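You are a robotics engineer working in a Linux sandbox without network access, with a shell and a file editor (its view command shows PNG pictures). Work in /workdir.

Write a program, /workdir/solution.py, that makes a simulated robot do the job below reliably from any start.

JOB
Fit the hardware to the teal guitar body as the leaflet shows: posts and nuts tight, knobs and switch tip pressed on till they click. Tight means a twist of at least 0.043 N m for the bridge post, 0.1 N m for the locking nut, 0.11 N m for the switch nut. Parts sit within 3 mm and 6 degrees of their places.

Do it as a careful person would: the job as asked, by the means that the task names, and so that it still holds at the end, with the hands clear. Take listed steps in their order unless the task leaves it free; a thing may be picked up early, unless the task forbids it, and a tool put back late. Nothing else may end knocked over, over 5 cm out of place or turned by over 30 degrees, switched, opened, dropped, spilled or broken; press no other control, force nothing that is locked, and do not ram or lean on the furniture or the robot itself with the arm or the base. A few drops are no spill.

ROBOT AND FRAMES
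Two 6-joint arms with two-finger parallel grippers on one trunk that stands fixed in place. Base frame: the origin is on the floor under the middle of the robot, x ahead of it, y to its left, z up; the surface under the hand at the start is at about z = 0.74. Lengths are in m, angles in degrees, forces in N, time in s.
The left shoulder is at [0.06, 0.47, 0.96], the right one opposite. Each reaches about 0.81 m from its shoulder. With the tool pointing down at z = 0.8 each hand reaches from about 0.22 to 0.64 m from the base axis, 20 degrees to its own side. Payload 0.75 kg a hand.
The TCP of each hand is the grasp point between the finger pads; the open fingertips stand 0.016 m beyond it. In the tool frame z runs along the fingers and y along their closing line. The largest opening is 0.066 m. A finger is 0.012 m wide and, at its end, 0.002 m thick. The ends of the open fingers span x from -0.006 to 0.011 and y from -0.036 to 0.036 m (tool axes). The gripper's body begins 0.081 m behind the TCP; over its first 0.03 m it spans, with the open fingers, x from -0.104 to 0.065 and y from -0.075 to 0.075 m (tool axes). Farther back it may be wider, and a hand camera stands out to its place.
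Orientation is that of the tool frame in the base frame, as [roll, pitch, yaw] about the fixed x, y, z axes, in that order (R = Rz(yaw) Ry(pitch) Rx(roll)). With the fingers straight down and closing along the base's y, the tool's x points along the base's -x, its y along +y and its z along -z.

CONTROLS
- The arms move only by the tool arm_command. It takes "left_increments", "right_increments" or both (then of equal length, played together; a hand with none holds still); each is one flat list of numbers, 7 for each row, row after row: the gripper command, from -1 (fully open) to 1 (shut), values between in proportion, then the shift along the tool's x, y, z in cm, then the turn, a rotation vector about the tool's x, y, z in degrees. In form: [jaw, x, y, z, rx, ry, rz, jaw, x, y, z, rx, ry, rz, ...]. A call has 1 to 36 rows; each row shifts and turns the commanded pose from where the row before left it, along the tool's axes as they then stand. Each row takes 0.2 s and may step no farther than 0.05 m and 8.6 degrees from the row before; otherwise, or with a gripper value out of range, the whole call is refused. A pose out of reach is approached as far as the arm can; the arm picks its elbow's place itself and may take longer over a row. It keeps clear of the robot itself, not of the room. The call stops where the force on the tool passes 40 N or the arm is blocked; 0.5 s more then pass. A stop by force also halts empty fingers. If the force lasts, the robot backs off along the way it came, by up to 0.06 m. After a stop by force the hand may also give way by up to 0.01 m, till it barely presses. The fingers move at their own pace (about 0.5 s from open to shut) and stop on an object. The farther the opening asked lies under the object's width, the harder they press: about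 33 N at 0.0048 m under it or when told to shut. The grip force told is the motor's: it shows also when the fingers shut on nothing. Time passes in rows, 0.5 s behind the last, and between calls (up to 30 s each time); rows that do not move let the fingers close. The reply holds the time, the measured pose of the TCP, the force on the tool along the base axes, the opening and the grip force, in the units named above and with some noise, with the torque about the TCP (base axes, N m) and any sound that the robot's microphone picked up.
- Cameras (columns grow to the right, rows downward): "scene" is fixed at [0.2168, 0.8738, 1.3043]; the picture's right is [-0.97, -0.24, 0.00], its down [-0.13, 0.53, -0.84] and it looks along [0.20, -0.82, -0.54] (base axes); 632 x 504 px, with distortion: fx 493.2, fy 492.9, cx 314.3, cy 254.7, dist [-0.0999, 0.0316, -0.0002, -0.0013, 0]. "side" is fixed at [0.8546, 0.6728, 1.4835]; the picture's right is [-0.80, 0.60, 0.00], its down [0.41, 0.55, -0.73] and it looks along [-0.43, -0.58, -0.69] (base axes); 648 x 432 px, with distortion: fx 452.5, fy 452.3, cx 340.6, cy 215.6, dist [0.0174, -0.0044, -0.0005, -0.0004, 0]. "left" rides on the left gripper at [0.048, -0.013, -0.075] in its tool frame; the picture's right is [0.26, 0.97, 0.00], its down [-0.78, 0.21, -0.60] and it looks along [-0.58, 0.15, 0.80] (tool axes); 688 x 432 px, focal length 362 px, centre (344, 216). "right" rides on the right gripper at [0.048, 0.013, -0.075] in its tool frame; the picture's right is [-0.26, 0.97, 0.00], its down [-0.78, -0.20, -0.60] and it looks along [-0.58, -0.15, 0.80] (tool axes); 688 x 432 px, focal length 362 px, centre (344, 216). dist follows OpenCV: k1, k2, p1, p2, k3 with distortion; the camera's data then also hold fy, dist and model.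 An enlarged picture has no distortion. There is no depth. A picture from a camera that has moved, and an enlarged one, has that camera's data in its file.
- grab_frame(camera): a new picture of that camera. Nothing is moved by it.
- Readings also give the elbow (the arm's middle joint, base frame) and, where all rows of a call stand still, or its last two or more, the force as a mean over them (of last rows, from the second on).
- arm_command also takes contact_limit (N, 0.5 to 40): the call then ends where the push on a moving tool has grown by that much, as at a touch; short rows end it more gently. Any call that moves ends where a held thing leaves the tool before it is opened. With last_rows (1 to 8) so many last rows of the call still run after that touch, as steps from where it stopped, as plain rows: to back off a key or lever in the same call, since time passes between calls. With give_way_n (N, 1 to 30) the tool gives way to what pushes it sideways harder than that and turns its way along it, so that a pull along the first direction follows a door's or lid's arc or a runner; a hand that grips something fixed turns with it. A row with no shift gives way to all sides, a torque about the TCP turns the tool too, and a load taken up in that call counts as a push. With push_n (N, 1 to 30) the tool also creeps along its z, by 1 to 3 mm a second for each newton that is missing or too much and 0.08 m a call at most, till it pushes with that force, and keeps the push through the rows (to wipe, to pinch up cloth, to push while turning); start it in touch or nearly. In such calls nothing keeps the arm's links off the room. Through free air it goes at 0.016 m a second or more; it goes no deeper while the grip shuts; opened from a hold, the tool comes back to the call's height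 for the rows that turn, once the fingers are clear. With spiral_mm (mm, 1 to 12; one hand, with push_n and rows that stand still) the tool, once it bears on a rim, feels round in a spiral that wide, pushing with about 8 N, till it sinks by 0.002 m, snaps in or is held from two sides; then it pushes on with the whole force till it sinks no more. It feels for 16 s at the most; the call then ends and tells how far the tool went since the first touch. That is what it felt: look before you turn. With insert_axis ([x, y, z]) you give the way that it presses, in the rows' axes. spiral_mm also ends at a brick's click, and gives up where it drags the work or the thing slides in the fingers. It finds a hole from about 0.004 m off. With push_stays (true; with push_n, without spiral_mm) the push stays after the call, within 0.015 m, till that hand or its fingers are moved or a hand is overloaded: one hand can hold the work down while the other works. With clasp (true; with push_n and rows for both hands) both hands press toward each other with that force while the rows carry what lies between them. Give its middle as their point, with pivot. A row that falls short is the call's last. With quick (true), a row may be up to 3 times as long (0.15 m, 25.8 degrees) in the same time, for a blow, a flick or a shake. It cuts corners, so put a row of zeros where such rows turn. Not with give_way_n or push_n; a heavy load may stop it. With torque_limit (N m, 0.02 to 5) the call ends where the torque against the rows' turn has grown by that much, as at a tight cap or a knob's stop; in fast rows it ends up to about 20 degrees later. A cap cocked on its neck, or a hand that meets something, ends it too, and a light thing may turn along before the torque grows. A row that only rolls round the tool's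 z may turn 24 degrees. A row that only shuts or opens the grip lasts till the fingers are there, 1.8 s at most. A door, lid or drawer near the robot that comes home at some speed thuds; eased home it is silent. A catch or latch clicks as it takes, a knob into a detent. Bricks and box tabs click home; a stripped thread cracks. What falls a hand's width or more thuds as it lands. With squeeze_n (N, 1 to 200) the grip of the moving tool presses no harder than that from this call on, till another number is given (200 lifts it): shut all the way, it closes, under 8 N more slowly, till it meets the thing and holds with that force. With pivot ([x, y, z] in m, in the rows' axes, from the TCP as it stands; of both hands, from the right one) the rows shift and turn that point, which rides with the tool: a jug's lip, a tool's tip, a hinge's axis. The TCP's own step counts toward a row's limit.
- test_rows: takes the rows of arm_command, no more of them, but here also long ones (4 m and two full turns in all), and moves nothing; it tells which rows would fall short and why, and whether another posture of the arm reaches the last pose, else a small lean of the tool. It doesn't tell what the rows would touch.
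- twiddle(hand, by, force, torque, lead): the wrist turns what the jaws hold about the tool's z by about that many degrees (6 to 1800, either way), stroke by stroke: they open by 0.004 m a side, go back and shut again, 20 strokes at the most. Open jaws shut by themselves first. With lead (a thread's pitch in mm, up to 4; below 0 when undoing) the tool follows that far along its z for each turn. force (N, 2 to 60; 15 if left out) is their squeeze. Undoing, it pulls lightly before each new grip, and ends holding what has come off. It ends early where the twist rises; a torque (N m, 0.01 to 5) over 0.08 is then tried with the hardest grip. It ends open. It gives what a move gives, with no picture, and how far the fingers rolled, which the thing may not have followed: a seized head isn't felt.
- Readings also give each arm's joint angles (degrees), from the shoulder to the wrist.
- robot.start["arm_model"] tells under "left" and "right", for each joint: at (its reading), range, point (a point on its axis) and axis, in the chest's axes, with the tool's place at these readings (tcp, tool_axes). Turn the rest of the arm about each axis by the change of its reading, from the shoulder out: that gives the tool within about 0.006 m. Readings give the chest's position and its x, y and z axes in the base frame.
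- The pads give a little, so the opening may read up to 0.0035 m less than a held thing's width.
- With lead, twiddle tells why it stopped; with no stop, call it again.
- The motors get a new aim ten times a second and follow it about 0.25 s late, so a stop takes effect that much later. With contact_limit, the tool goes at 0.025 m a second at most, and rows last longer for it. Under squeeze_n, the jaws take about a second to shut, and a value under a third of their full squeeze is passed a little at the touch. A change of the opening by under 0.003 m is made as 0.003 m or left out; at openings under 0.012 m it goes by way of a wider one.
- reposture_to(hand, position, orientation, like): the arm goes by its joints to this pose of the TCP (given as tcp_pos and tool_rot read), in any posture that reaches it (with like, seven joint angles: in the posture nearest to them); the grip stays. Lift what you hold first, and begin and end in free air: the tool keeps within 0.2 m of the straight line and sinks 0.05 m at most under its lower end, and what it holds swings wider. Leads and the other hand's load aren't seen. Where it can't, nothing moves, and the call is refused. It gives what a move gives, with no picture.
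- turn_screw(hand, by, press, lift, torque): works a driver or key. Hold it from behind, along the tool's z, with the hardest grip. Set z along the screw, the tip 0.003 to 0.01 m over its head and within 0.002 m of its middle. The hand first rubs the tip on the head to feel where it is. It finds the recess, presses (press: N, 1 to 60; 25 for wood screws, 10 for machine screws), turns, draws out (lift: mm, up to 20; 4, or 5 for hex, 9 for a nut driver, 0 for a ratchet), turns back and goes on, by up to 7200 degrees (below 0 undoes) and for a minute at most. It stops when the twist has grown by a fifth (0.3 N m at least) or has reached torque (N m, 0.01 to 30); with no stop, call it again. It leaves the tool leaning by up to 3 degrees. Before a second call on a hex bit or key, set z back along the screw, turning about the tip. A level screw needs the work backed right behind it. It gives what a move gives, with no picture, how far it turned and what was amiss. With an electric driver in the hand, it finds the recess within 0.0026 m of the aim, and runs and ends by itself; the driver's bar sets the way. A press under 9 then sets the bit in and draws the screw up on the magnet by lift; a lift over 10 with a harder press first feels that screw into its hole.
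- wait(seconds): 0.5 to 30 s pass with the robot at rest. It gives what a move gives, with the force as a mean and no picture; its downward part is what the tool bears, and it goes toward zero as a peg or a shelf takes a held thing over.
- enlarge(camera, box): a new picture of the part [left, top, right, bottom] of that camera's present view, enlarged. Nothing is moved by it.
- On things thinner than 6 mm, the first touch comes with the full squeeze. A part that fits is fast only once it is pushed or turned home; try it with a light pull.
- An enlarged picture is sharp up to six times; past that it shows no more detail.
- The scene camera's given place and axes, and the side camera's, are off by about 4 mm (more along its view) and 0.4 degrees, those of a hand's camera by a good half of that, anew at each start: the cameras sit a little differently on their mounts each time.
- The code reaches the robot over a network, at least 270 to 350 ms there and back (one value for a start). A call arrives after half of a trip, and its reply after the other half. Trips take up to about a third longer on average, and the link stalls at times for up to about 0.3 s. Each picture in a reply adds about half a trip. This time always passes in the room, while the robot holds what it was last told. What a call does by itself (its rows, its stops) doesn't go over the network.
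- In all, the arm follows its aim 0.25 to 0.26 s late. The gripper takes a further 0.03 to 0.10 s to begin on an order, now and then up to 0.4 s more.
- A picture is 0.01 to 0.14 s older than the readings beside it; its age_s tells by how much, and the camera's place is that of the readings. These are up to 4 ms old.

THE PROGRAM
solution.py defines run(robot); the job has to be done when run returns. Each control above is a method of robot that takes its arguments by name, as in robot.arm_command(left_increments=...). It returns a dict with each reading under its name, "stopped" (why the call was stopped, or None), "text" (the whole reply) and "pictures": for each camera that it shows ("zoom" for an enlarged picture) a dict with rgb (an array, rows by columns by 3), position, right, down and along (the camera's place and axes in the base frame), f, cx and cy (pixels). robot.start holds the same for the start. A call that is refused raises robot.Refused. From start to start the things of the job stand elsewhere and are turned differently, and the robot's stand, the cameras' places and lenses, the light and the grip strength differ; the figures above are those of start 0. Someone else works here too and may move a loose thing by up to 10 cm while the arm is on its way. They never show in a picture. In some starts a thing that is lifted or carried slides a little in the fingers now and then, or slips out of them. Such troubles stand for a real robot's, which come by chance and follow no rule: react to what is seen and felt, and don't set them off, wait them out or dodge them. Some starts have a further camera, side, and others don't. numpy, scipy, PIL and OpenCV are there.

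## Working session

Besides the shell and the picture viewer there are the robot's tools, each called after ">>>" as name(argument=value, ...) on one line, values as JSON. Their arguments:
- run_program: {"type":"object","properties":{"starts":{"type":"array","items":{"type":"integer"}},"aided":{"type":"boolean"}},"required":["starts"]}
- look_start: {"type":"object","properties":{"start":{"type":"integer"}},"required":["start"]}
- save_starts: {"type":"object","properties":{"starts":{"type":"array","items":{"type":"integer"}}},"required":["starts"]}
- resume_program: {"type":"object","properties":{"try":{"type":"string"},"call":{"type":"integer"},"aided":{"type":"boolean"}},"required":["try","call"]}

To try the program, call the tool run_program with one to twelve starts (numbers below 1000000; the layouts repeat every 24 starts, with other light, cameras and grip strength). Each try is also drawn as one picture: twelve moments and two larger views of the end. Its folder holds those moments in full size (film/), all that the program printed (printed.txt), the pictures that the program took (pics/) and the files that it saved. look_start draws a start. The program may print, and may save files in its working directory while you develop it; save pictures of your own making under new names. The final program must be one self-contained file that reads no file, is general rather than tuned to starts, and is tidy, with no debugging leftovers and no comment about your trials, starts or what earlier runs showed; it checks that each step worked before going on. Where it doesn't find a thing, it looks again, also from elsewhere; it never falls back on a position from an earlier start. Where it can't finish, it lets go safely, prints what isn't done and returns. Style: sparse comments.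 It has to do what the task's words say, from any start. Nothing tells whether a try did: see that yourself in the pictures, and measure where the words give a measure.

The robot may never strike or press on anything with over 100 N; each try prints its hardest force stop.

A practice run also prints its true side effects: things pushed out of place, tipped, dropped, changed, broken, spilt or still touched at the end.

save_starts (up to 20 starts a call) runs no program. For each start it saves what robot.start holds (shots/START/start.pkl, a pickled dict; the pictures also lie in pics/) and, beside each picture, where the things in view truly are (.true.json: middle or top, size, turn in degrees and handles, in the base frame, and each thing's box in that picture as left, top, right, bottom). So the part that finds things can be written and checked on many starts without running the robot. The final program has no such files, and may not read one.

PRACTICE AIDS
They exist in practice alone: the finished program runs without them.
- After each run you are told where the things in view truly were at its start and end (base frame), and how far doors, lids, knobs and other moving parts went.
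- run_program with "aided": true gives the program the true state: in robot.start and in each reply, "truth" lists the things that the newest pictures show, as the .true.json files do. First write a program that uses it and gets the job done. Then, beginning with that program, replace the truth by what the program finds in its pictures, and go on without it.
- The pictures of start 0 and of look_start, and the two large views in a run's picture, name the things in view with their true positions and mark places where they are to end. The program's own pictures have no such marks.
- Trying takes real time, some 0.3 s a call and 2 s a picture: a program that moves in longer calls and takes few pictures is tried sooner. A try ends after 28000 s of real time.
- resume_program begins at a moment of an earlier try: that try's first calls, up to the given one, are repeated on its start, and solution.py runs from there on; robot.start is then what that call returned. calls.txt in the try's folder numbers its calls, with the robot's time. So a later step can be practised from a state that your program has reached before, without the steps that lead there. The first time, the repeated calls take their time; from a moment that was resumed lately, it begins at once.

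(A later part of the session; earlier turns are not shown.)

```bash
cd /workdir; cat src/p3_models.py src/p4_calibrate.py
```

```text
# ---------------------------------------------------------------- shapes

PAD = np.array([3.3, 0, 16.4]) * MM


def blade(depth):
    """Corners of a finger's section at a depth from its end, in mm, for the finger on the tool's +y side."""
    return [(x, y, 16.4 - depth) for x in (-1.8 - 0.355 * depth, 8.3 + 0.19 * depth) for y in (0.09 * depth, 1.5 + 0.47 * depth)]


def both_fingers(points, opening):
    return [np.array(points) * MM * (1, side, 1) + (0, side * opening / 2, 0) for side in (-1, 1)]


def finger_hulls(opening):
    knuckle = [(x, y, z) for x, z in ((16, -28), (25, -40), (29, -46), (29, -56), (-24, -50), (0, -62)) for y in (4.5, 28)]
    return both_fingers(blade(-0.4) + blade(66), opening - 0.5 * MM) + both_fingers(knuckle, opening)


def box(x, y, z, step):
    axes = [np.linspace(a, b, 2 + int((b - a) / step)) for a, b in (x, y, z)]
    points = np.array(list(itertools.product(*axes)))
    return points[((points == points.min(0)) | (points == points.max(0))).any(1)]


FINGERTIP = np.vstack([resample(np.array(blade(d))[[0, 1, 3, 2]], 2.8)[0] for d in (0, 2, 5, 8, 12, 16, 21, 26)] + [blade(0)])
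FINGER = np.vstack([blade(d) for d in range(0, 67, 11)] + [box((-24, 29), (5, 28), (-56, -46), 14), [(25, 16, -40)]])
HAND = MM * np.vstack([box((-25, 25), (-76, 76), (-105, -79), 16), box((-104, -25), (-25, 25), (-140, -97), 16),
                       box((-22, 22), (-34, 34), (-24, 1), 15) @ about(1, rad(-37)).T + (48, 0, -75),
                       box((-30, 30), (-35, 35), (-230, -130), 30)])

POST = Turned([(0, 0), (1.8, 0), (2.7, 1.3), (2.7, 8), (7.9, 8), (7.9, 12), (2, 12), (2, 20.4), (1, 22), (0, 22)], (2, 7))
SPACER = Turned([(4.2, 0), (7, 0), (7, 7.6), (6.6, 8), (4.2, 8), (3.5, 7.3), (3.5, 0.7)])
NUT = Turned([(4.2, 0), (7.9, 0), (7.9, 8.8), (7, 10.8), (0, 12), (0, 8), (3.3, 8), (3.3, 0.8)])
KNOB = Turned([(4.2, 0), (12.4, 0), (12.4, 10.4), (11.5, 13.1), (7.6, 14), (0, 14), (0, 9), (3.3, 9), (3.3, 0.8)])
TIP = Turned([(2.9, 0), (4.5, 0), (4.5, 8.7), (4.85, 13), (3.5, 15.8), (0, 16.6), (0, 8), (2.1, 8), (2.1, 0.8)], (3,))
WASHER = Turned([(6.5, 0), (17, 0), (17, 1.5), (16.7, 1.8), (6.8, 1.8), (6.4, 1.4)])
WASHER.cloud += UP * 2 * MM  # a thin part that the fingers must stay well above
SWITCH_NUT = Turned([(7.1, 0), (9.5, 0), (9.5, 5.7), (9.2, 6), (7.1, 6), (6.35, 5.3), (6.35, 0.7)])
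TAILPIECE = Plate(oblong(0, 0, 11, 100.6, 18, 9), oblong(0, 0, 11, 59.4, 16.2, 3), tiers=[oblong(0, 0, 15, 54.4, 11.1, 1.5)],
                  holes=[circle(x, 0, 11, 3.7) for x in (-41, 41)], dots=[circle(10.35 * i - 25.9, 6, 9, 1.5)[:, [0, 2, 1]] for i in range(6)])
BRIDGE = Plate(oblong(0, 0, 9, 86.6, 13.7, 6.85), oblong(0, 0, 9, 62.6, 8.8, 0.01),
               *[oblong(10.4 * i - 26, 2.1 - 2.1 * (i % 3), 12, 8.6, 2.8, 0.3) for i in range(6)], holes=[circle(x, 0, 9, 2.6) for x in (-37, 37)])
PICKUP = Plate(oblong(0, 0, 25.2, 70, 38, 3), *[circle(10.2 * i - 25.5, y, 26, 2.3) for i in range(6) for y in (-9, 9)],
               tiers=[oblong(0, 0, 26, 68.4, 36.4, 2.5)])
RING = Plate(oblong(0, 0, 8, 89, 46, 3), oblong(0, 0, 8, 72, 40.2, 3.5), windows=[oblong(0, 0, 7.3, 70.7, 38.9, 3.2)], glance=0.1)
GUARD_OUTLINE = 1.008 * np.array([
    (63.6, -4.9), (63.1, 2.3), (61.9, 9.7), (60.6, 14.5), (58.9, 17.9), (56.1, 19), (52.5, 19.7), (44, 20.6), (24.4, 21.5),
    (4.3, 21.9), (-17.6, 21.9), (-31.3, 21.6), (-44, 20.9), (-53.3, 19.8), (-56.9, 18.9), (-58.9, 17.8), (-60.2, 13.4),
    (-59.7, 7.9), (-58.3, 3.7), (-56.1, -0.3), (-53.7, -3.4), (-49.1, -7.8), (-44.4, -11.1), (-36.7, -14.3), (-30.3, -16),
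    (-18.6, -18.1), (-2, -20.2), (22.5, -22.6), (38.9, -24.2), (46.1, -24.3), (53.4, -23), (57.2, -21.2), (61, -17.4),
    (62.7, -13.7), (63.5, -9.4)])
GUARD = Plate(level(GUARD_OUTLINE, 3), holes=[circle(-46, 4.3, 3, 2.5), circle(46, -4.3, 3, 2.5)], glance=0.1)
STAND = [Flat(oblong(0, 0, -10, 92, 48, 0.5)), *[Flat(oblong(x, 0, 0, 8, 36, 0.5)) for x in (-35, 35)]]

BUSHING = Turned([(3.3, 0), (5.87, 0), (5.87, 2.5), (5.4, 3), (4.35, 3), (3.3, 1.8)], (0,))
STUD = Turned([(0, 0), (3.03, 0), (3.03, 23.8), (2, 25), (0, 25)])
SHAFT = Turned([(0, 2.5), (3, 2.5), (3, 11.3), (2, 13), (0, 13)], (2,))
HEXAGON = Flat(circle(0, 0, 2.5, 6.25, 6))
POT = Group((SHAFT, (0, 0, 0)), (HEXAGON, (0, 0, 0)))
GUARD_PIN = Turned([(0, 0), (5, 0), (5, 8), (2, 8), (2, 13.5), (1.05, 15.2), (0, 15.2)], (4,))
SWITCH = Turned([(0, 0), (6, 0), (6, 4.4), (5, 5.5), (5, 7), (1.8, 7), (1.8, 19.8), (1, 21), (0, 21)], (5, 6))
CAVITY = Drawn(oblong(0, 0, 0, 71.8, 39.8, 3.5))
SOCKET = Turned([(3.5, 0), (6, 0), (6, 9.8), (5.8, 10), (4.2, 10), (3.5, 9.3)])

# The body's own frame lies on its top between the bushings, with y toward its tail.
BODY_OUTLINE = level([
    (-113, 153), (-128, 140), (-144, 116), (-150, 97), (-153, 80), (-153, 50), (-146, 21), (-134, -7), (-114, -36), (-105, -57),
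    (-103, -78), (-106, -104), (-118, -146), (-121, -166), (-121, -183), (-116, -195), (-108, -204), (-101, -206), (-91, -206),
    (-71, -194), (-54, -195), (-42, -204), (-35, -220), (-30, -243), (26, -243), (57, -253), (77, -253), (94, -248), (103, -241),
    (112, -230), (117, -217), (118, -202), (113, -176), (93, -126), (91, -115), (92, -98), (97, -77), (102, -67), (133, -21),
    (147, 11), (151, 29), (152, 60), (149, 77), (140, 98), (131, 112), (116, 125), (97, 136), (72, 144), (-8, 159), (-45, 165),
    (-72, 165), (-97, 160)], 0) + (1.2, -0.6, 0)
BODY_DEPTH = 49 * MM
BUSHINGS = [(37, 0, 0), (-37, 0, 0)]
STUDS = [(41, 44, 0), (-41, 44, 0)]
POTS = [(-74, 126, 0), (-110, 88, 0), (-118, 37, 0), (-98, -11, 0)]
GUARD_PINS = [(-70, -62, 0), (-78, -154, 0)]
CAVITIES = [(0, -46, 0), (0, -144, 0)]
SWITCHES = [(76, -209, 0)]
HOLLOWS = [*[oblong(x, y, -11, 71, 39, 3) for x, y, z in CAVITIES], oblong(0, -211, -16, 58, 72, 3)]
FIXTURES = [(shape, at) for shape, places in ((BUSHING, BUSHINGS), (STUD, STUDS), (POT, POTS), (GUARD_PIN, GUARD_PINS),
                                              (CAVITY, CAVITIES), (SWITCH, SWITCHES)) for at in places]
BODY = Group((Drawn(BODY_OUTLINE), (0, 0, 0)), *[(CAVITY, at) for at in CAVITIES], *[(BUSHING, at) for at in BUSHINGS],
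             *[(HEXAGON, at) for at in POTS])

# The mat's own frame lies on its top under the washer's stand.
MAT_OUTLINE = oblong(0, 56, 0, 290, 170, 0.1)
MAT_DEPTH = 10 * MM
SOCKETS = [(-58, 0, 0), (-116, 0, 0)]
MAT = Drawn(MAT_OUTLINE, circle(0, 0, 9.8, 17), circle(58, 0, 14, 9.3), *[circle(x, y, 10, 6) for x, y, z in SOCKETS])
MAT_STANDS = [(Flat(circle(0, 0, 8, r), tiers=[circle(0, 0, top, 5)]), (x, 0, 0)) for x, r, top in ((0, 11, 10), (58, 9, 12))]
MAT_SOLIDS = [*[(SOCKET, at) for at in SOCKETS], *MAT_STANDS, (Flat(circle(0, 0, 8, 2)), (116, 0, 0)),
              *[(Flat(circle(0, 0, 7, 3)), (x, y, 0)) for x in (0, 58) for y in (56, 112)]]
MAT_MARKS = [*[(SOCKET, at) for at in SOCKETS], (WASHER, (0, 0, 8)), (SWITCH_NUT, (58, 0, 8))]
CRADLE_PEG = Flat(circle(0, 0, -16, 7))
BODY_SOLIDS = [*[(shape, at) for shape, at in FIXTURES if isinstance(shape, Turned)], *[(s, at) for s in (SHAFT, HEXAGON) for at in POTS],
               *[(CRADLE_PEG, at) for at in ((0, 162, 0), (-110, 162, 0), (91, 146, 0), (-131, -22, 0), (70, -256, 0))]]


# ---------------------------------------------------------------- calibration

def fingertip_in_camera(arm, pictures):
    """Where the middle of the fingertips lies in the camera's frame, from their outline in many pictures."""
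    stack = np.array([cv2.GaussianBlur(p.rgb, (0, 0), 0.7).max(2) for p in pictures])
    high = np.percentile(stack, 80, axis=0).astype(np.float32)
    outline = Picture(np.dstack([np.clip(high, 0, 255)] * 3), pictures[0].f, pictures[0].c, arm.lens)
    level = cv2.threshold(high.astype(np.uint8), 0, 255, cv2.THRESH_OTSU)[0]
    dark = Picture(np.dstack([(high > level) * 100.] * 3), outline.f, outline.c, arm.lens)
    tip, root = blade(0), blade(30)
    edges = [both_fingers(pair, pictures[0].opening) for pair in ([tip[3], root[3]], [tip[0], root[0]], [tip[0], tip[2]])]
    shape = Drawn(*(np.vstack([edge, edge[1] + 1e-6]) / MM for pair in edges for edge in pair))
    ways = freedom(*[('shift', way, 0.004) for way in np.eye(3)], *[('turn', way, 0.3) for way in np.eye(3)])
    pose = fit([dark], shape, Pose(), ways, (4, 3, 2, 1.5, 1, 0.6), pivot=PAD)[0]
    pose, match, _ = fit([outline], shape, pose, ways, (0.5, 0.3, 0.2), pivot=PAD)
    return arm.lens.inv @ (pose @ PAD), match


def keypoints(picture):
    mask = cv2.erode(picture.free(), np.ones((15, 15), np.uint8))
    sift = cv2.SIFT_create(1000, contrastThreshold=0.015, enable_precise_upscale=True)
    keys, looks = sift.detectAndCompute(cv2.cvtColor(picture.rgb, cv2.COLOR_RGB2GRAY), mask)
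    if len(keys) < 20:
        return None
    uv = np.array([k.pt for k in keys])
    return picture.on_level(uv, 0.77), uv, np.sqrt(looks / looks.sum(1, keepdims=True))


def feature_sightings(pictures):
    """Pairs of pictures with the pixels that show the same feature."""
    found = {i: f for i, f in enumerate(map(keypoints, pictures)) if f}
    for i, j in itertools.combinations(found, 2):
        (at, uv, looks), (at2, uv2, looks2) = found[i], found[j]
        alike = looks @ looks2.T * (cdist(at, at2) < 0.1)
        best, gaps = alike.argmax(1), np.sqrt(np.maximum(1 - np.partition(alike, -2, 1)[:, -2:], 0))
        a = np.flatnonzero((gaps[:, 1] < 0.75 * gaps[:, 0]) & (gaps[:, 1] < 0.33) & (alike.argmax(0)[best] == np.arange(len(best))))
        if len(a) >= 12:
            f, c = pictures[i].f, pictures[i].c
            sound = cv2.findEssentialMat((uv[a] - c) / f, (uv2[best[a]] - c) / f, np.eye(3), cv2.RANSAC, 0.999, 0.8 / f)[1]
            if sound is not None and sound.sum() >= 10:
                yield from (((i, j), (uv[k], uv2[best[k]])) for k in a[sound.ravel() > 0][:40])


LEEWAY = np.r_[rad([0.5, 0.7, 0.7, 2.5, 2.5, 2.5]), [3 * MM] * 3, rad([0.3] * 3)]


def settings(arms):
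    return np.concatenate([np.r_[arm.offset, arm.mount] / LEEWAY for arm in arms])


def eyes(arms, pictures, x):
    """Gives the arms the settings x; returns the cameras' poses for these pictures."""
    poses = Pose(np.zeros((len(pictures), 3)), np.zeros((len(pictures), 3, 3)))
    for arm, values in zip(arms, x.reshape(-1, 12) * LEEWAY):
        arm.offset, arm.mount = values[:6], values[6:]
        own = np.array([p.arm is arm for p in pictures])
        found = arm.tool(np.array([p.q for p in pictures])[own]) @ arm.eye()
        poses.p[own], poses.R[own] = found.p, found.R
    return poses


def calibrate_roughly(arms, pictures):
    """Fits joint offsets and camera mounts so that the rays to each feature meet; returns how well they are known."""
    tips = [fingertip_in_camera(arm, [p for p in pictures if p.arm is arm]) for arm in arms]
    source, uv = (np.array(a).swapaxes(0, 1) for a in zip(*feature_sightings(pictures)))
    rays = unit(np.dstack([(uv - pictures[0].c) / pictures[0].f, np.ones(source.shape)]))

    def misses(x):
        poses = eyes(arms, pictures, x)
        (a, b), (d, e) = poses.p[source], apply(poses.R[source], rays)
        gap = np.sum(np.cross(unit(b - a), d) * e, 1) / norm(np.cross(unit(b - a), d), axis=1)
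        fingers = [(arm.eye().inv @ PAD - tip) / (0.15 * MM) * (match > 0.5) for arm, (tip, match) in zip(arms, tips)]
        return gap * pictures[0].f, np.r_[x, np.ravel(fingers)]

    def residual(x):
        gap, prior = misses(x)
        return np.r_[gap * trust / 3, prior]

    x = settings(arms)
    for leeway in (30, 15, 8, 4, 2, 1.5, 1, 1):
        trust = 1 / (1 + (misses(x)[0] / leeway) ** 2) ** 0.75
        r = residual(x)
        J = np.array([residual(x + 1e-3 * way) - r for way in np.eye(len(x))]).T / 1e-3
        x = x - np.linalg.lstsq(J, r, rcond=None)[0]
    eyes(arms, pictures, x)
    for picture in pictures:
        picture.arm.place_picture(picture)
    return x, J.T @ J


def calibrate_on(arms, pictures, things, height, prior, slacks):
    """Refines the calibration together with the level poses of known things, by their edges; returns those poses.

    The things keep their heights relative to the first, which stands at about height."""
    x0, knowledge = prior
    x, poses, n = settings(arms), [pose for shape, pose in things], len(x0)
    for slack in slacks:
        moved = [eyes(arms, pictures, x + 1e-4 * way) for way in np.eye(n)]
        here = eyes(arms, pictures, x)
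        sway = np.stack([np.c_[m.p - here.p, rotvec(m.R @ flip(here.R))] for m in moved], -1) / 1e-4
        blocks = []
        for picture, J in zip(pictures, sway):
            picture.arm.place_picture(picture)
            for k, ((shape, _), pose) in enumerate(zip(things, poses)):
                fine = slack * picture.grain(picture.pose.p + picture.pose.axis * 0.25) ** 0.5 / MM ** 0.5
                found = probe(picture, shape, pose, fine * MM, 1.5 * MM, 0.4)
                if found:
                    X, slope, d, match, _ = found
                    A = np.zeros((len(d), n + 1 + 3 * len(things)))
                    A[:, :n], A[:, n] = -np.c_[slope, np.cross(X - picture.pose.p, slope)] @ J, slope[:, 2] * 0.01
                    A[:, n + 1 + 3 * k:n + 4 + 3 * k] = np.c_[slope[:, :2] * 0.01, np.cross(X - pose.p, slope)[:, 2] * 0.05]
                    blocks.append((A / (fine * MM), d / (fine * MM), match / (4 + len(d) / 10)))
        A, d, match = map(np.concatenate, zip(*blocks))
        H, dx = np.eye(A.shape[1]), np.zeros(A.shape[1])
        H[:n, :n], H[n, n] = knowledge, 400
        for _ in range(5):
            w = match / (1 + ((d - A @ dx) / 0.6) ** 2)
            dx = np.linalg.solve(A.T * w @ A + H, A.T @ (w * d) - H[:, :n + 1] @ np.r_[x - x0, (poses[0].p[2] - height) / 0.01])
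        x = x + dx[:n]
        poses = [pose.turned(about(2, 0.05 * yaw), pose.p) + 0.01 * np.array([u, v, dx[n]])
                 for pose, (u, v, yaw) in zip(poses, dx[n + 1:].reshape(-1, 3))]
    eyes(arms, pictures, x)
    for picture in pictures:
        picture.arm.place_picture(picture)
    return poses


def sighting(picture, shape, at, pose):
    """The ray to a fixture that stands at a known place of a thing, with the point of the thing that it meets."""
    place = pose @ Pose(np.array(at) * MM)
    found, match, shown = fit([picture], shape, slide(picture, shape, place, 0.012)[1], level_freedom(0.005, 0.002))
    if match > 0.5 and shown > 0.6:
        middle = outline_in(picture, shape, found, MM)[0].mean(0)
        return unit(picture.pose.inv @ middle), found.inv @ middle + np.array(at) * MM


def calibrate_finely(arms, pictures, sightings, poses, prior):
    """Refines the calibration and the level poses of things from sightings of (thing, ray, point); returns poses and miss."""
    x0, knowledge = prior
    things, rays, points = map(np.array, zip(*sightings))
    root = np.linalg.cholesky(0.04 * knowledge + np.eye(24)).T

    def placed(x):
        return [pose.turned(about(2, 0.03 * y[3]), pose.p) + y[:3] * (0.01, 0.01, 0.001) for pose, y in zip(poses, x[24:].reshape(-1, 4))]

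    def misses(x):
        X = np.array([pose @ points for pose in placed(x)])[things, np.arange(len(things))]
        return np.cross(eyes(arms, pictures, x[:24]).inv @ X, rays) / (0.3 * MM)

    def residual(x):
        return np.r_[(misses(x) * trust).ravel(), root @ (x[:24] - x0), x[24:]]

    x = np.r_[settings(arms), np.zeros(4 * len(poses))]
    for leeway in (20, 8, 4, 2, 2):
        trust = 1 / (1 + (norm(misses(x), axis=1, keepdims=True) / leeway) ** 2) ** 0.75
        r = residual(x)
        J = np.array([residual(x + 1e-3 * way) - r for way in np.eye(len(x))]).T / 1e-3
        x = x - np.linalg.lstsq(J, r, rcond=None)[0]
    return placed(x), np.median(norm(misses(x), axis=1)) * 0.3 * MM
```

```bash
cd /workdir; sed -n 355,400p src/p1_core.py; cat src/p5_world.py src/p6_motion.py
```

```text
        steps, best = np.arange(-60, 61) / 60 * (rad(2.2) + 4 * norm(shift)), np.zeros(3)
        for joints in ([0], [1, 2], [0], [1, 2]):
            aims = np.tile(best, (len(steps) ** len(joints), 1))
            aims[:, joints] = np.stack(np.meshgrid(*[steps] * len(joints)), -1).reshape(-1, len(joints))
            dq = aims @ follow.T
            dq[:, :3] = lead + aims - np.clip(lead + aims, down, up)
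            doubt = (aims - dq[:, :3]) / (up - down) * (0.3 + 1.2 * (dq[:, :3] != 0))
            best = aims[(np.sum(((dq @ J.T - shift) @ weight) ** 2, 1) + np.sum(doubt ** 2 * (0.5, 4, 1.5), 1)).argmin()]
        if best.any():
            before, aim = self.q, self.inverse(Pose(self.forward(self.aim + follow @ best).p, self.forward(self.aim).R))
            require(not self.play(np.linspace(self.aim, aim, 3 + int(norm(shift) / (3 * MM)))[1:])['stopped'], 'the hand was stopped')
            self.learn(before, gain)

    def grip(self, opening, **options):
        return self.play([opening, self.aim], **options)

    def look(self, at=None, half=0., at_load=False):
        """A picture from the hand camera, enlarged to half a height of half round the point at."""
        if at is None:
            data = self.bot.call('grab_frame', camera=self.side)['pictures'][self.side]
        else:
            c = (self.tool() @ self.eye()).inv @ at
            c[2] = max(c[2], 0.03)
            h = np.clip(half * 362 / c[2], 36, 215)
            w = h * 688 / 432
            u, v = np.clip(344 + 362 * c[0] / c[2], w, 688 - w), np.clip(216 + 362 * c[1] / c[2], h, 432 - h)
            box = [float(x) for x in (u - w, v - h, u + w, v + h)]
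            data = self.bot.call('enlarge', camera=self.side, box=box)['pictures']['zoom']
        self.q = self.inverse(camera_pose(data) @ self.lens.inv)
        picture = Picture(data['rgb'], data['f'], (data['cx'] - 0.5, data['cy'] - 0.5), None)
        picture.arm, picture.q, picture.opening, picture.fingers = self, self.q.copy(), self.opening, self.masks(not at_load)
        return self.place_picture(picture)

    def place_picture(self, picture):
        picture.tool = self.tool(picture.q)
        picture.pose = picture.tool @ self.eye()
        return picture

    def masks(self, load=True):
        """Corners of what stands in the camera's view, in its frame."""
        return [self.eye().inv @ corners for corners in finger_hulls(self.opening) + self.load() * load]

    def load(self):
        return [self.held.grip @ self.held.kind.shape.corners] if self.held else []




# ---------------------------------------------------------------- plan views

class Chart:
    """A grid on a level over the bench; rows run along x and columns along y."""

    def __init__(self, z, cell, low=(0.1, -0.9), high=(0.9, 0.752)):
        self.z, self.cell, self.low = z, cell, np.array(low)
        self.shape = tuple(np.round((np.array(high) - low) / cell).astype(int))

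    def point(self, index):
        xy = self.low + np.asarray(index) * self.cell
        return np.concatenate([xy, np.full_like(xy[..., :1], self.z)], -1)

    def index(self, X):
        cells = np.round((np.asarray(X)[..., :2] - self.low) / self.cell).astype(int)
        return np.clip(cells[..., 0], 0, self.shape[0] - 1), np.clip(cells[..., 1], 0, self.shape[1] - 1)

    def inside(self, curve, margin=0.):
        corners = [np.stack(self.index(curve)[::-1], 1).astype(np.int32)]
        mask = cv2.fillPoly(np.zeros(self.shape, np.uint8), corners, 1)
        return cv2.polylines(mask, corners, True, int(margin >= 0), 1 + int(2 * abs(margin) / self.cell)) > 0

    def warp(self, picture, image):
        K = np.array([[picture.f, 0, picture.c[0]], [0, picture.f, picture.c[1]], [0, 0, 1]])
        frame = np.c_[(0, self.cell, 0), (self.cell, 0, 0), self.point((0, 0)) - picture.pose.p]
        return cv2.warpPerspective(image, K @ picture.pose.R.T @ frame, self.shape[::-1], flags=cv2.INTER_LINEAR | cv2.WARP_INVERSE_MAP)

    def steepness(self, picture):
        """For each cell the cosine of the angle that the picture sees it under, or 0."""
        x, y = (self.low[k] + np.arange(self.shape[k], dtype=np.float32) * self.cell - picture.pose.p[k] for k in (0, 1))
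        x, y, z = x[:, None], y[None], self.z - picture.pose.p[2]
        ahead = x * picture.pose.axis[0] + y * picture.pose.axis[1] + z * picture.pose.axis[2] > 0
        return np.float32(max(-z, 0) / np.sqrt(x * x + y * y + z * z) * ahead * (self.warp(picture, picture.free() * 255) > 250))

    def gather(self, pictures):
        """Sums up the edges that the pictures show on this level."""
        total, weights = np.zeros((*self.shape, 3), np.float32), np.full(self.shape, 0.01, np.float32)
        for picture in pictures:
            weight = cv2.erode(self.steepness(picture), np.ones((5, 5))) ** 6
            if weight.max() > 0.01:
                small = picture.shrunk(self.cell / 1.5 / MM)
                tensor = gradients(cv2.GaussianBlur(self.warp(small, small.rgb), (0, 0), 0.5))
                total += tensor * (weight / (tensor[..., 0] + tensor[..., 2] + 30))[..., None]
                weights += weight
        self.tensor = total / weights[..., None]
        return self

    def seek(self, shape, z, count, turns=1):
        """The best level poses for a shape with that many equal turns, from the gathered edges."""
        points, tangents = shape.edges(UP, 2.5 * self.cell)
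        reach = int(norm(points, axis=1).max() / self.cell) + 2
        maps = [edge_strength(self.tensor, np.cos(a), np.sin(a)) for a in np.arange(12) * np.pi / 12]
        clutter = cv2.blur(np.mean(maps, 0).astype(np.float32), (9, 9))
        maps = [np.pad(np.float32(m - clutter), reach) for m in maps]
        best, yaws = np.zeros((2, *self.shape), np.float32)
        for yaw in np.arange(0, 2 * np.pi / turns, 1.6 / reach):
            total, R = np.zeros(self.shape, np.float32), about(2, yaw)
            kinds = np.round(-bearing(tangents @ R.T) / 15).astype(int) % 12
            for k, (i, j, _) in zip(kinds, np.round(points @ R.T / self.cell).astype(int) + reach):
                total += maps[k][i:i + self.shape[0], j:j + self.shape[1]]
            yaws[total > best] = yaw
            best = np.maximum(best, total)
        return [Pose((*self.point(at)[:2], z), about(2, yaws[at])) for at in peaks(best, reach // 3)[:count]]


def peaks(score, radius, least=0.):
    found = np.argwhere((score >= cv2.dilate(score, disc(radius))) & (score > least))
    return sorted(map(tuple, found), key=lambda at: -score[at])


def disc(radius):
    return cv2.getStructuringElement(cv2.MORPH_ELLIPSE, (2 * int(radius) + 1,) * 2)


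def best_views(pictures, X, count):
    shown = [p for p in pictures if p.sees(X)]
    return sorted(shown, key=lambda p: norm(p.pose.p - X) + norm((p.pose.p - X)[:2]))[:count]


# ---------------------------------------------------------------- the room

def tint(rgb):
    """Two hue coordinates and the brightness, all logarithmic."""
    logs = np.log(cv2.blur(rgb, (3, 3)) + np.float32(8))
    return cv2.transform(logs, np.array([[1, -1, 0], [0, 1, -1], [0.33, 0.33, 0.33]]))


def bare_masks(pictures, body, mat):
    """For each picture of one camera, the pixels that show the body, the mat or the main colour of a stretch of bench."""
    chart, table = Chart(0, 4 * MM), body.p[2] - BODY_DEPTH
    x, y, _ = np.moveaxis(chart.point(np.dstack(np.indices(chart.shape))) - body.p, 2, 0)
    outline = body @ (BODY_OUTLINE * MM)
    on_body, on_mat = chart.inside(outline), chart.inside(mat @ (MAT_OUTLINE * MM), 0.008)
    stretches = [(chart.inside(outline, 0.06) & ~chart.inside(outline, 0.03), x < 1, 0.12),
                 ((abs(x) < 0.15) & (abs(y - 0.5) < 0.08), y > 0.37, 0.07), ((abs(x) < 0.2) & (y < -0.78), y < -0.65, 0.15)]
    pixels = np.dstack(np.indices(pictures[0].rgb.shape[:2])[::-1, ::2, ::2])
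    views = [(tint(p.rgb)[::2, ::2], p.free()[::2, ::2] > 0, chart.index(p.on_level(pixels, table))) for p in pictures]
    usual = [np.median(np.vstack([c[free & sample[at]] for c, free, at in views] + [[(9, 9, 9)]]), 0) for sample, _, _ in stretches]
    for picture, (colour, free, at) in zip(pictures, views):
        bare = on_body[chart.index(picture.on_level(pixels, body.p[2]))] | on_mat[at]
        for (_, stretch, leeway), c in zip(stretches, usual):
            bare |= stretch[at] & (norm((colour - c)[..., :2], axis=2) < leeway) & (abs(colour[..., 2] - c[2] + 0.25) < 0.65)
        mask = cv2.morphologyEx(cv2.morphologyEx(np.uint8(free & bare) * 255, cv2.MORPH_OPEN, disc(2)), cv2.MORPH_CLOSE, disc(2))
        yield cv2.resize(mask, picture.rgb.shape[1::-1])


def carve(pictures, body, mat):
    """Heights of whatever stands about: a place is clear from where the bench can be seen through it."""
    table = body.p[2] - BODY_DEPTH
    groups = [[p for p in pictures if p.arm is arm] for arm in dict.fromkeys(p.arm for p in pictures)]
    masks = [pair for group in groups for pair in zip(group, bare_masks(group, body, mat))]
    chart = Chart(0, 4 * MM)
    heights = np.full(chart.shape, 1.1, np.float32)
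    for chart.z in table + np.array([220, 190, 160, 135, 115, 100, 85, 70, 55, 40, 28, 16, 0]) * MM:
        votes = sum((chart.warp(p, mask) > 200) * (chart.steepness(p) > 0.35) for p, mask in masks)
        heights[votes >= 2] = chart.z
    bare = cv2.morphologyEx(np.uint8(heights < table + MM), cv2.MORPH_OPEN, disc(4))
    rows = bare.argmax(0)[bare.any(0)]
    front = int(np.percentile(rows, 30))
    heights[:front + 3] = table
    return cv2.morphologyEx(heights, cv2.MORPH_OPEN, disc(2)), chart.point((front, 0))[0]


class World:
    """What stands on the bench, as maps of heights: floor is what things can lie on, known adds the fixtures, ground the clutter."""

    def __init__(self, bot, body, mat, pictures):
        self.bot, self.parts, self.stand, self.body_checked, self.chart = bot, [], None, False, Chart(0, MM)
        self.hull, self.front = carve(pictures, body, mat)
        self.build(body, mat)

    def support(self, X):
        return max(float(self.floor[self.chart.index(X)]), self.table)

    def clear_away(self, shape, pose):
        """Takes a thing that is known by its shape out of the unknown obstacles."""
        self.hull[Chart(0, 4 * MM).inside(footprint(shape, pose), 0.014)] = 0

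    def stamp(self, heights, points):
        np.maximum.at(heights, self.chart.index(points), np.float32(points[:, 2]))

    def build(self, body, mat):
        self.body, self.mat, self.table = body, mat, body.p[2] - BODY_DEPTH
        chart, outline = self.chart, body @ (BODY_OUTLINE * MM)
        self.floor = np.full(chart.shape, self.table, np.float32)
        self.floor[:chart.index((self.front + 0.01, 0))[0]] -= 0.1
        self.floor[:, chart.index(mat @ (0, 0.145, 0))[1]:] -= 2 * MM
        self.floor[chart.inside(outline, 0.014)] = self.table + 7 * MM
        self.floor[chart.inside(mat @ (MAT_OUTLINE * MM))] = mat.p[2]
        for shape, at in MAT_STANDS:
            self.floor[chart.inside(mat @ ((shape.curves[0] + at) * MM))] = mat.p[2] + 8 * MM
        self.floor[chart.inside(outline)] = body.p[2]
        for hollow in HOLLOWS:
            self.floor[chart.inside(body @ (hollow * MM))] = body.p[2] + hollow[0, 2] * MM
        self.known = np.maximum(self.floor, np.float32(self.table))
        for pose, things in ((body, BODY_SOLIDS), (mat, MAT_SOLIDS)):
            for shape, at in things:
                self.stamp(self.known, pose @ (shape.cloud + np.array(at) * MM))
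        for shape in STAND if self.stand else ():
            self.stamp(self.known, self.stand @ shape.cloud)
        clutter = cv2.resize(self.hull, chart.shape[::-1], interpolation=cv2.INTER_NEAREST)
        clutter[chart.inside(outline, 0.015) | chart.inside(mat @ (MAT_OUTLINE * MM))] = 0
        self.ground = np.maximum(clutter, self.known)
        self.ground[:chart.index((0.19, 0))[0]] = self.table + 0.03
        for arm in self.bot.arms:
            self.ground[chart.inside(circle(*arm.shoulder, 0.11))] = arm.shoulder[2] + 0.04

    def with_parts(self, heights, without=None):
        heights = heights.copy()
        for part in self.parts:
            if part is not without and part.pose is not None:
                self.stamp(heights, part.pose @ part.kind.shape.cloud)
        return heights

    def obstacles(self, without=None):
        return Obstacles(self.chart, self.with_parts(self.ground, without))

    def admits(self, shape, pose):
        """Whether a thing could lie so: neither inside something known nor in the air."""
        X, heights = pose @ shape.cloud, self.with_parts(self.known)
        at = self.chart.index(X)
        sunk, afloat = X[:, 2] < heights[at] - 2 * MM, X[:, 2] > cv2.dilate(heights, disc(3))[at] + 7 * MM
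        return sunk.mean() < 0.45 and not afloat.all()


def footprint(shape, pose):
    return cv2.convexHull(np.float32(pose @ shape.corners)[:, :2].copy())[:, 0]


class Obstacles:
    def __init__(self, chart, heights):
        self.chart = chart
        self.close, self.near = cv2.dilate(heights, disc(1)), cv2.dilate(heights, disc(3))
        self.wide = cv2.dilate(heights, np.ones((15, 15), np.uint8))
        self.far = cv2.dilate(heights, np.ones((45, 45), np.uint8))

    def gap(self, heights, poses, points):
        """For each pose, the least height of these points over a map."""
        X = np.float32(points) @ np.float32(flip(poses.R)) + np.float32(poses.p)[:, None]
        return (X[..., 2] - heights[self.chart.index(X)]).min(1)

    def hand_gap(self, poses, opening, load=()):
        """The least height of the whole hand and its load over things, with a wide berth."""
        points = np.vstack([HAND, *both_fingers(FINGER, opening), *load])
        return self.gap(self.far, poses, points)

    def berth(self, path, points):
        """By how much points that ride along a path keep clearer than they must: at first as at its ends, then widely."""
        X = points @ flip(path.R) + path.p[:, None]
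        gaps, wide_gaps = (X[..., 2] - heights[self.chart.index(X)] for heights in (self.wide, self.far))
        gone = norm((X - X[[0, -1], None])[..., :2], axis=-1)
        needed = np.minimum(np.where(gone < 0.03, gaps[[0, -1], None] + 0.3 * gone, 1).min(0), 8 * MM)
        return min((gaps - needed).min() + 2 * MM, (wide_gaps - 0.023)[gone.min(0) > 0.07].min(initial=1) / 30)

    def hides(self, X, eye):
        along = X[..., None, :] + unit(eye - X)[..., None, :] * np.array([0.022, 0.035, 0.05, 0.07, 0.1])[:, None]
        return (along[..., 2] < self.near[self.chart.index(along)]).any(-1)


# ---------------------------------------------------------------- getting about

PARK = rad([5, -10, 95, 0, 85, 0])


def lifted(arm, q, height):
    return q - np.eye(6)[1] * height / norm((arm.tool(q).p - arm.shoulder)[:2])


def drawn_in(q):
    return np.r_[q[0], PARK[1:5], q[5]]


def travel(arm, goal, obstacles, opening=None):
    """Goes to joint angles by the lowest way that keeps a wide berth, setting the jaws meanwhile."""
    for other in arm.bot.arms:
        if other is not arm and abs(other.q - PARK).max() > 0.1 and goal is not PARK:
            travel(other, PARK, obstacles)
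    tips = np.vstack([*both_fingers(FINGER[:8], max(arm.opening, opening or 0)), *arm.load()])
    points = np.vstack([HAND, *both_fingers(FINGER, max(arm.opening, opening or 0)), *arm.load()])
    ends = list(zip((arm.q, goal), obstacles.gap(obstacles.far, arm.tool(np.array([arm.q, goal])), tips)))
    ways = [[lifted(arm, q, np.clip(h - gap, 0, 0.25)) for q, gap in ends] for h in (0.03, 0.045, 0.06, 0.08, 0.11, 0.15, 0.2)]
    ways += [[a, drawn_in(a), drawn_in(b), b] for a, b in ([arm.q, goal], ways[2], ways[4], ways[6])]
    best, best_gap = ways[-1], -1
    for way in [[]] + ways:
        stops = np.array([arm.q, *way, goal])
        qs = np.vstack([np.linspace(a, b, 2 + int(deg(abs(b - a).max()) / 1.3)) for a, b in zip(stops, stops[1:])])
        gap = obstacles.berth(arm.tool(qs), points) - (arm.room(stops[1:]).min() < -8)
        if gap > best_gap:
            best, best_gap = way, gap
        if gap > 0:
            break
    arm.bias = 0 * arm.bias
    stops = [q for q, before in zip([*best, goal], [arm.q, *best]) if q is goal or abs(q - before).max() > 0.01 for _ in range(2)]
    if opening:
        stops.insert(2 * (len(stops) > 2), opening)
    require(not arm.move(stops)['stopped'] and abs(arm.q - goal).max() < rad(5), 'the arm was stopped on its way')


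def approach(arm, pose, obstacles, opening=None):
    """Travels to a pose from which fine work begins."""
    travel(arm, arm.reach(pose), obstacles, opening)
    arm.reset()


def clear_view(arm):
    if not arm.held and arm.opening < WIDE - 3 * MM:
        above = lifted(arm, arm.q, 0.05)
        arm.move([above, WIDE, above], rest=3)


def line(arm, pose, gain=0.6, step=8 * MM):
    here = arm.tool()
    swing = rotvec(pose.R @ here.R.T)
    t = np.linspace(0, 1, 3 + int(max(norm(pose.p - here.p) / step, deg(norm(swing)) / 6)))[1:, None]
    qs = arm.reach(Pose(here.p + (pose.p - here.p) * t, turn(swing * t) @ here.R))
    require(not arm.move(qs, gain)['stopped'], 'the arm was stopped')


def in_view(arm, tools, X, margin):
    """Whether the hand camera shows the points X with a margin of so many pixels, from each of the tool's poses."""
    frame = Picture(np.zeros((432, 688, 3), np.uint8), 362, (344, 216), Pose())
    frame.fingers = arm.masks()
    cameras = (tools @ arm.eye()).inv
    room = cv2.distanceTransform(frame.free(), cv2.DIST_L2, 3)
    local = X @ flip(cameras.R) + cameras.p[:, None]
    u, v = np.moveaxis(np.clip(frame.project(local), 0, (687, 431)).astype(int), 2, 0)
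    return room[v, u] * local[..., 2] / 362 > margin


def viewpoints(arm, targets, distances, obstacles, rng):
    """Joint angles from which the hand camera looks at one of the targets, drawn at random."""
    n = 2500
    R = hand_axes(rng.uniform(-180, 180, n), rng.uniform(-35, 45, n), rng.uniform(-25, 25, n))
    spot = arm.eye() @ (unit(rng.uniform((-0.2, -0.4, 1), (0.2, 0, 1), (n, 3))) * rng.uniform(*distances, (n, 1)))
    poses = Pose(targets[rng.integers(len(targets), size=n)] - apply(R, spot), R)
    qs = arm.solve(poses)
    qs = qs[(arm.room(qs) > 8) & (abs(qs[:, 3]) < rad(75)) & (qs[:, 4] > rad(25))][:500]
    return qs[obstacles.hand_gap(arm.tool(qs), arm.opening) > 0.02]


def visit(arm, targets, half, views, distances, obstacles, most=99, stops=99):
    """Shows each target to the hand camera from several sides; at each stop yields those to be looked at."""
    clear_view(arm)
    targets = np.array(targets)
    qs = viewpoints(arm, targets, distances, obstacles, np.random.default_rng(arm.bot.calls))
    eye = (arm.tool(qs) @ arm.eye()).p[:, None]
    rays, far = unit(eye - targets), norm(eye - targets, axis=2)
    worth = in_view(arm, arm.tool(qs), targets, 0.7 * np.array(half)) & ~obstacles.hides(targets, eye)
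    worth = worth * np.clip(5 * (rays[..., 2] - 0.6), 0, 1) * np.clip(8 - 5 * far / distances[1], 0, 1)
    count, plan = np.zeros(len(targets)), []
    while len(qs) and len(plan) < stops:
        gain = worth * (count < views) * (worth > 0.4)
        variety = np.min([np.minimum(deg(abs(qs - qs[i])[:, 3:].max(1)) / 90, 1) for i, _ in plan] + [np.ones(len(qs))], 0)
        i = (np.sort(gain)[:, -most:].sum(1) * (0.3 + variety)).argmax()
        chosen = [k for k in np.argsort(count - gain[i]) if gain[i, k]][:most]
        if not chosen:
            break
        plan.append((i, chosen))
        count[chosen] += 1
        worth[:, chosen] *= np.minimum(angle_between(rays[:, chosen], rays[i, chosen]) / 40, 1)
    while plan:
        i, chosen = plan.pop(np.argmin([abs(qs[i] - arm.q).max() for i, _ in plan]))
        travel(arm, qs[i], obstacles)
        yield chosen


def close_ups(world, targets, half):
    """Enlarged pictures of each target from three sides, taken by the nearer arm."""
    pictures = [[] for _ in targets]
    for arm in world.bot.arms:
        own = [k for k, X in enumerate(targets) if world.bot.nearer(X) is arm]
        for chosen in visit(arm, [targets[k] for k in own], half, 3, (0.16, 0.24), world.obstacles()) if own else ():
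            for k in chosen:
                pictures[own[k]].append(arm.look(targets[own[k]], half))
    return pictures


def sweep(arm):
    """Wide pictures of the bench on the arm's side, with the wrist turned many ways."""
    clear_view(arm)
    pictures = []
    for i, y in enumerate(np.arange(0.02, 0.7 if arm.side == 'right' else 0.6, 0.16)):
        for x in (0.29, 0.41, 0.53, 0.67)[::(-1) ** i]:
            target, n = np.array([x, -arm.sign * y, 0.75]), len(pictures)
            twist, roll = ((-45, 12), (0, -15), (45, 0), (20, 18), (-20, -10))[n % 5]
            R = hand_axes(bearing(target - arm.shoulder), np.arange(-20, 50, 5), roll) @ about(2, rad(twist))
            poses = Pose(target - R @ (arm.eye() @ (unit([0, -0.3, 1]) * (0.26 + 0.04 * ((n + 1) % 3)))), R)
            qs = arm.solve(poses)
            for q in qs[(arm.room(qs) > 11) & (poses.p[:, 2] > 0.88)][:1]:
                arm.move([q], rest=2)
                pictures.append(arm.look())
    arm.move([PARK])
    return pictures
```

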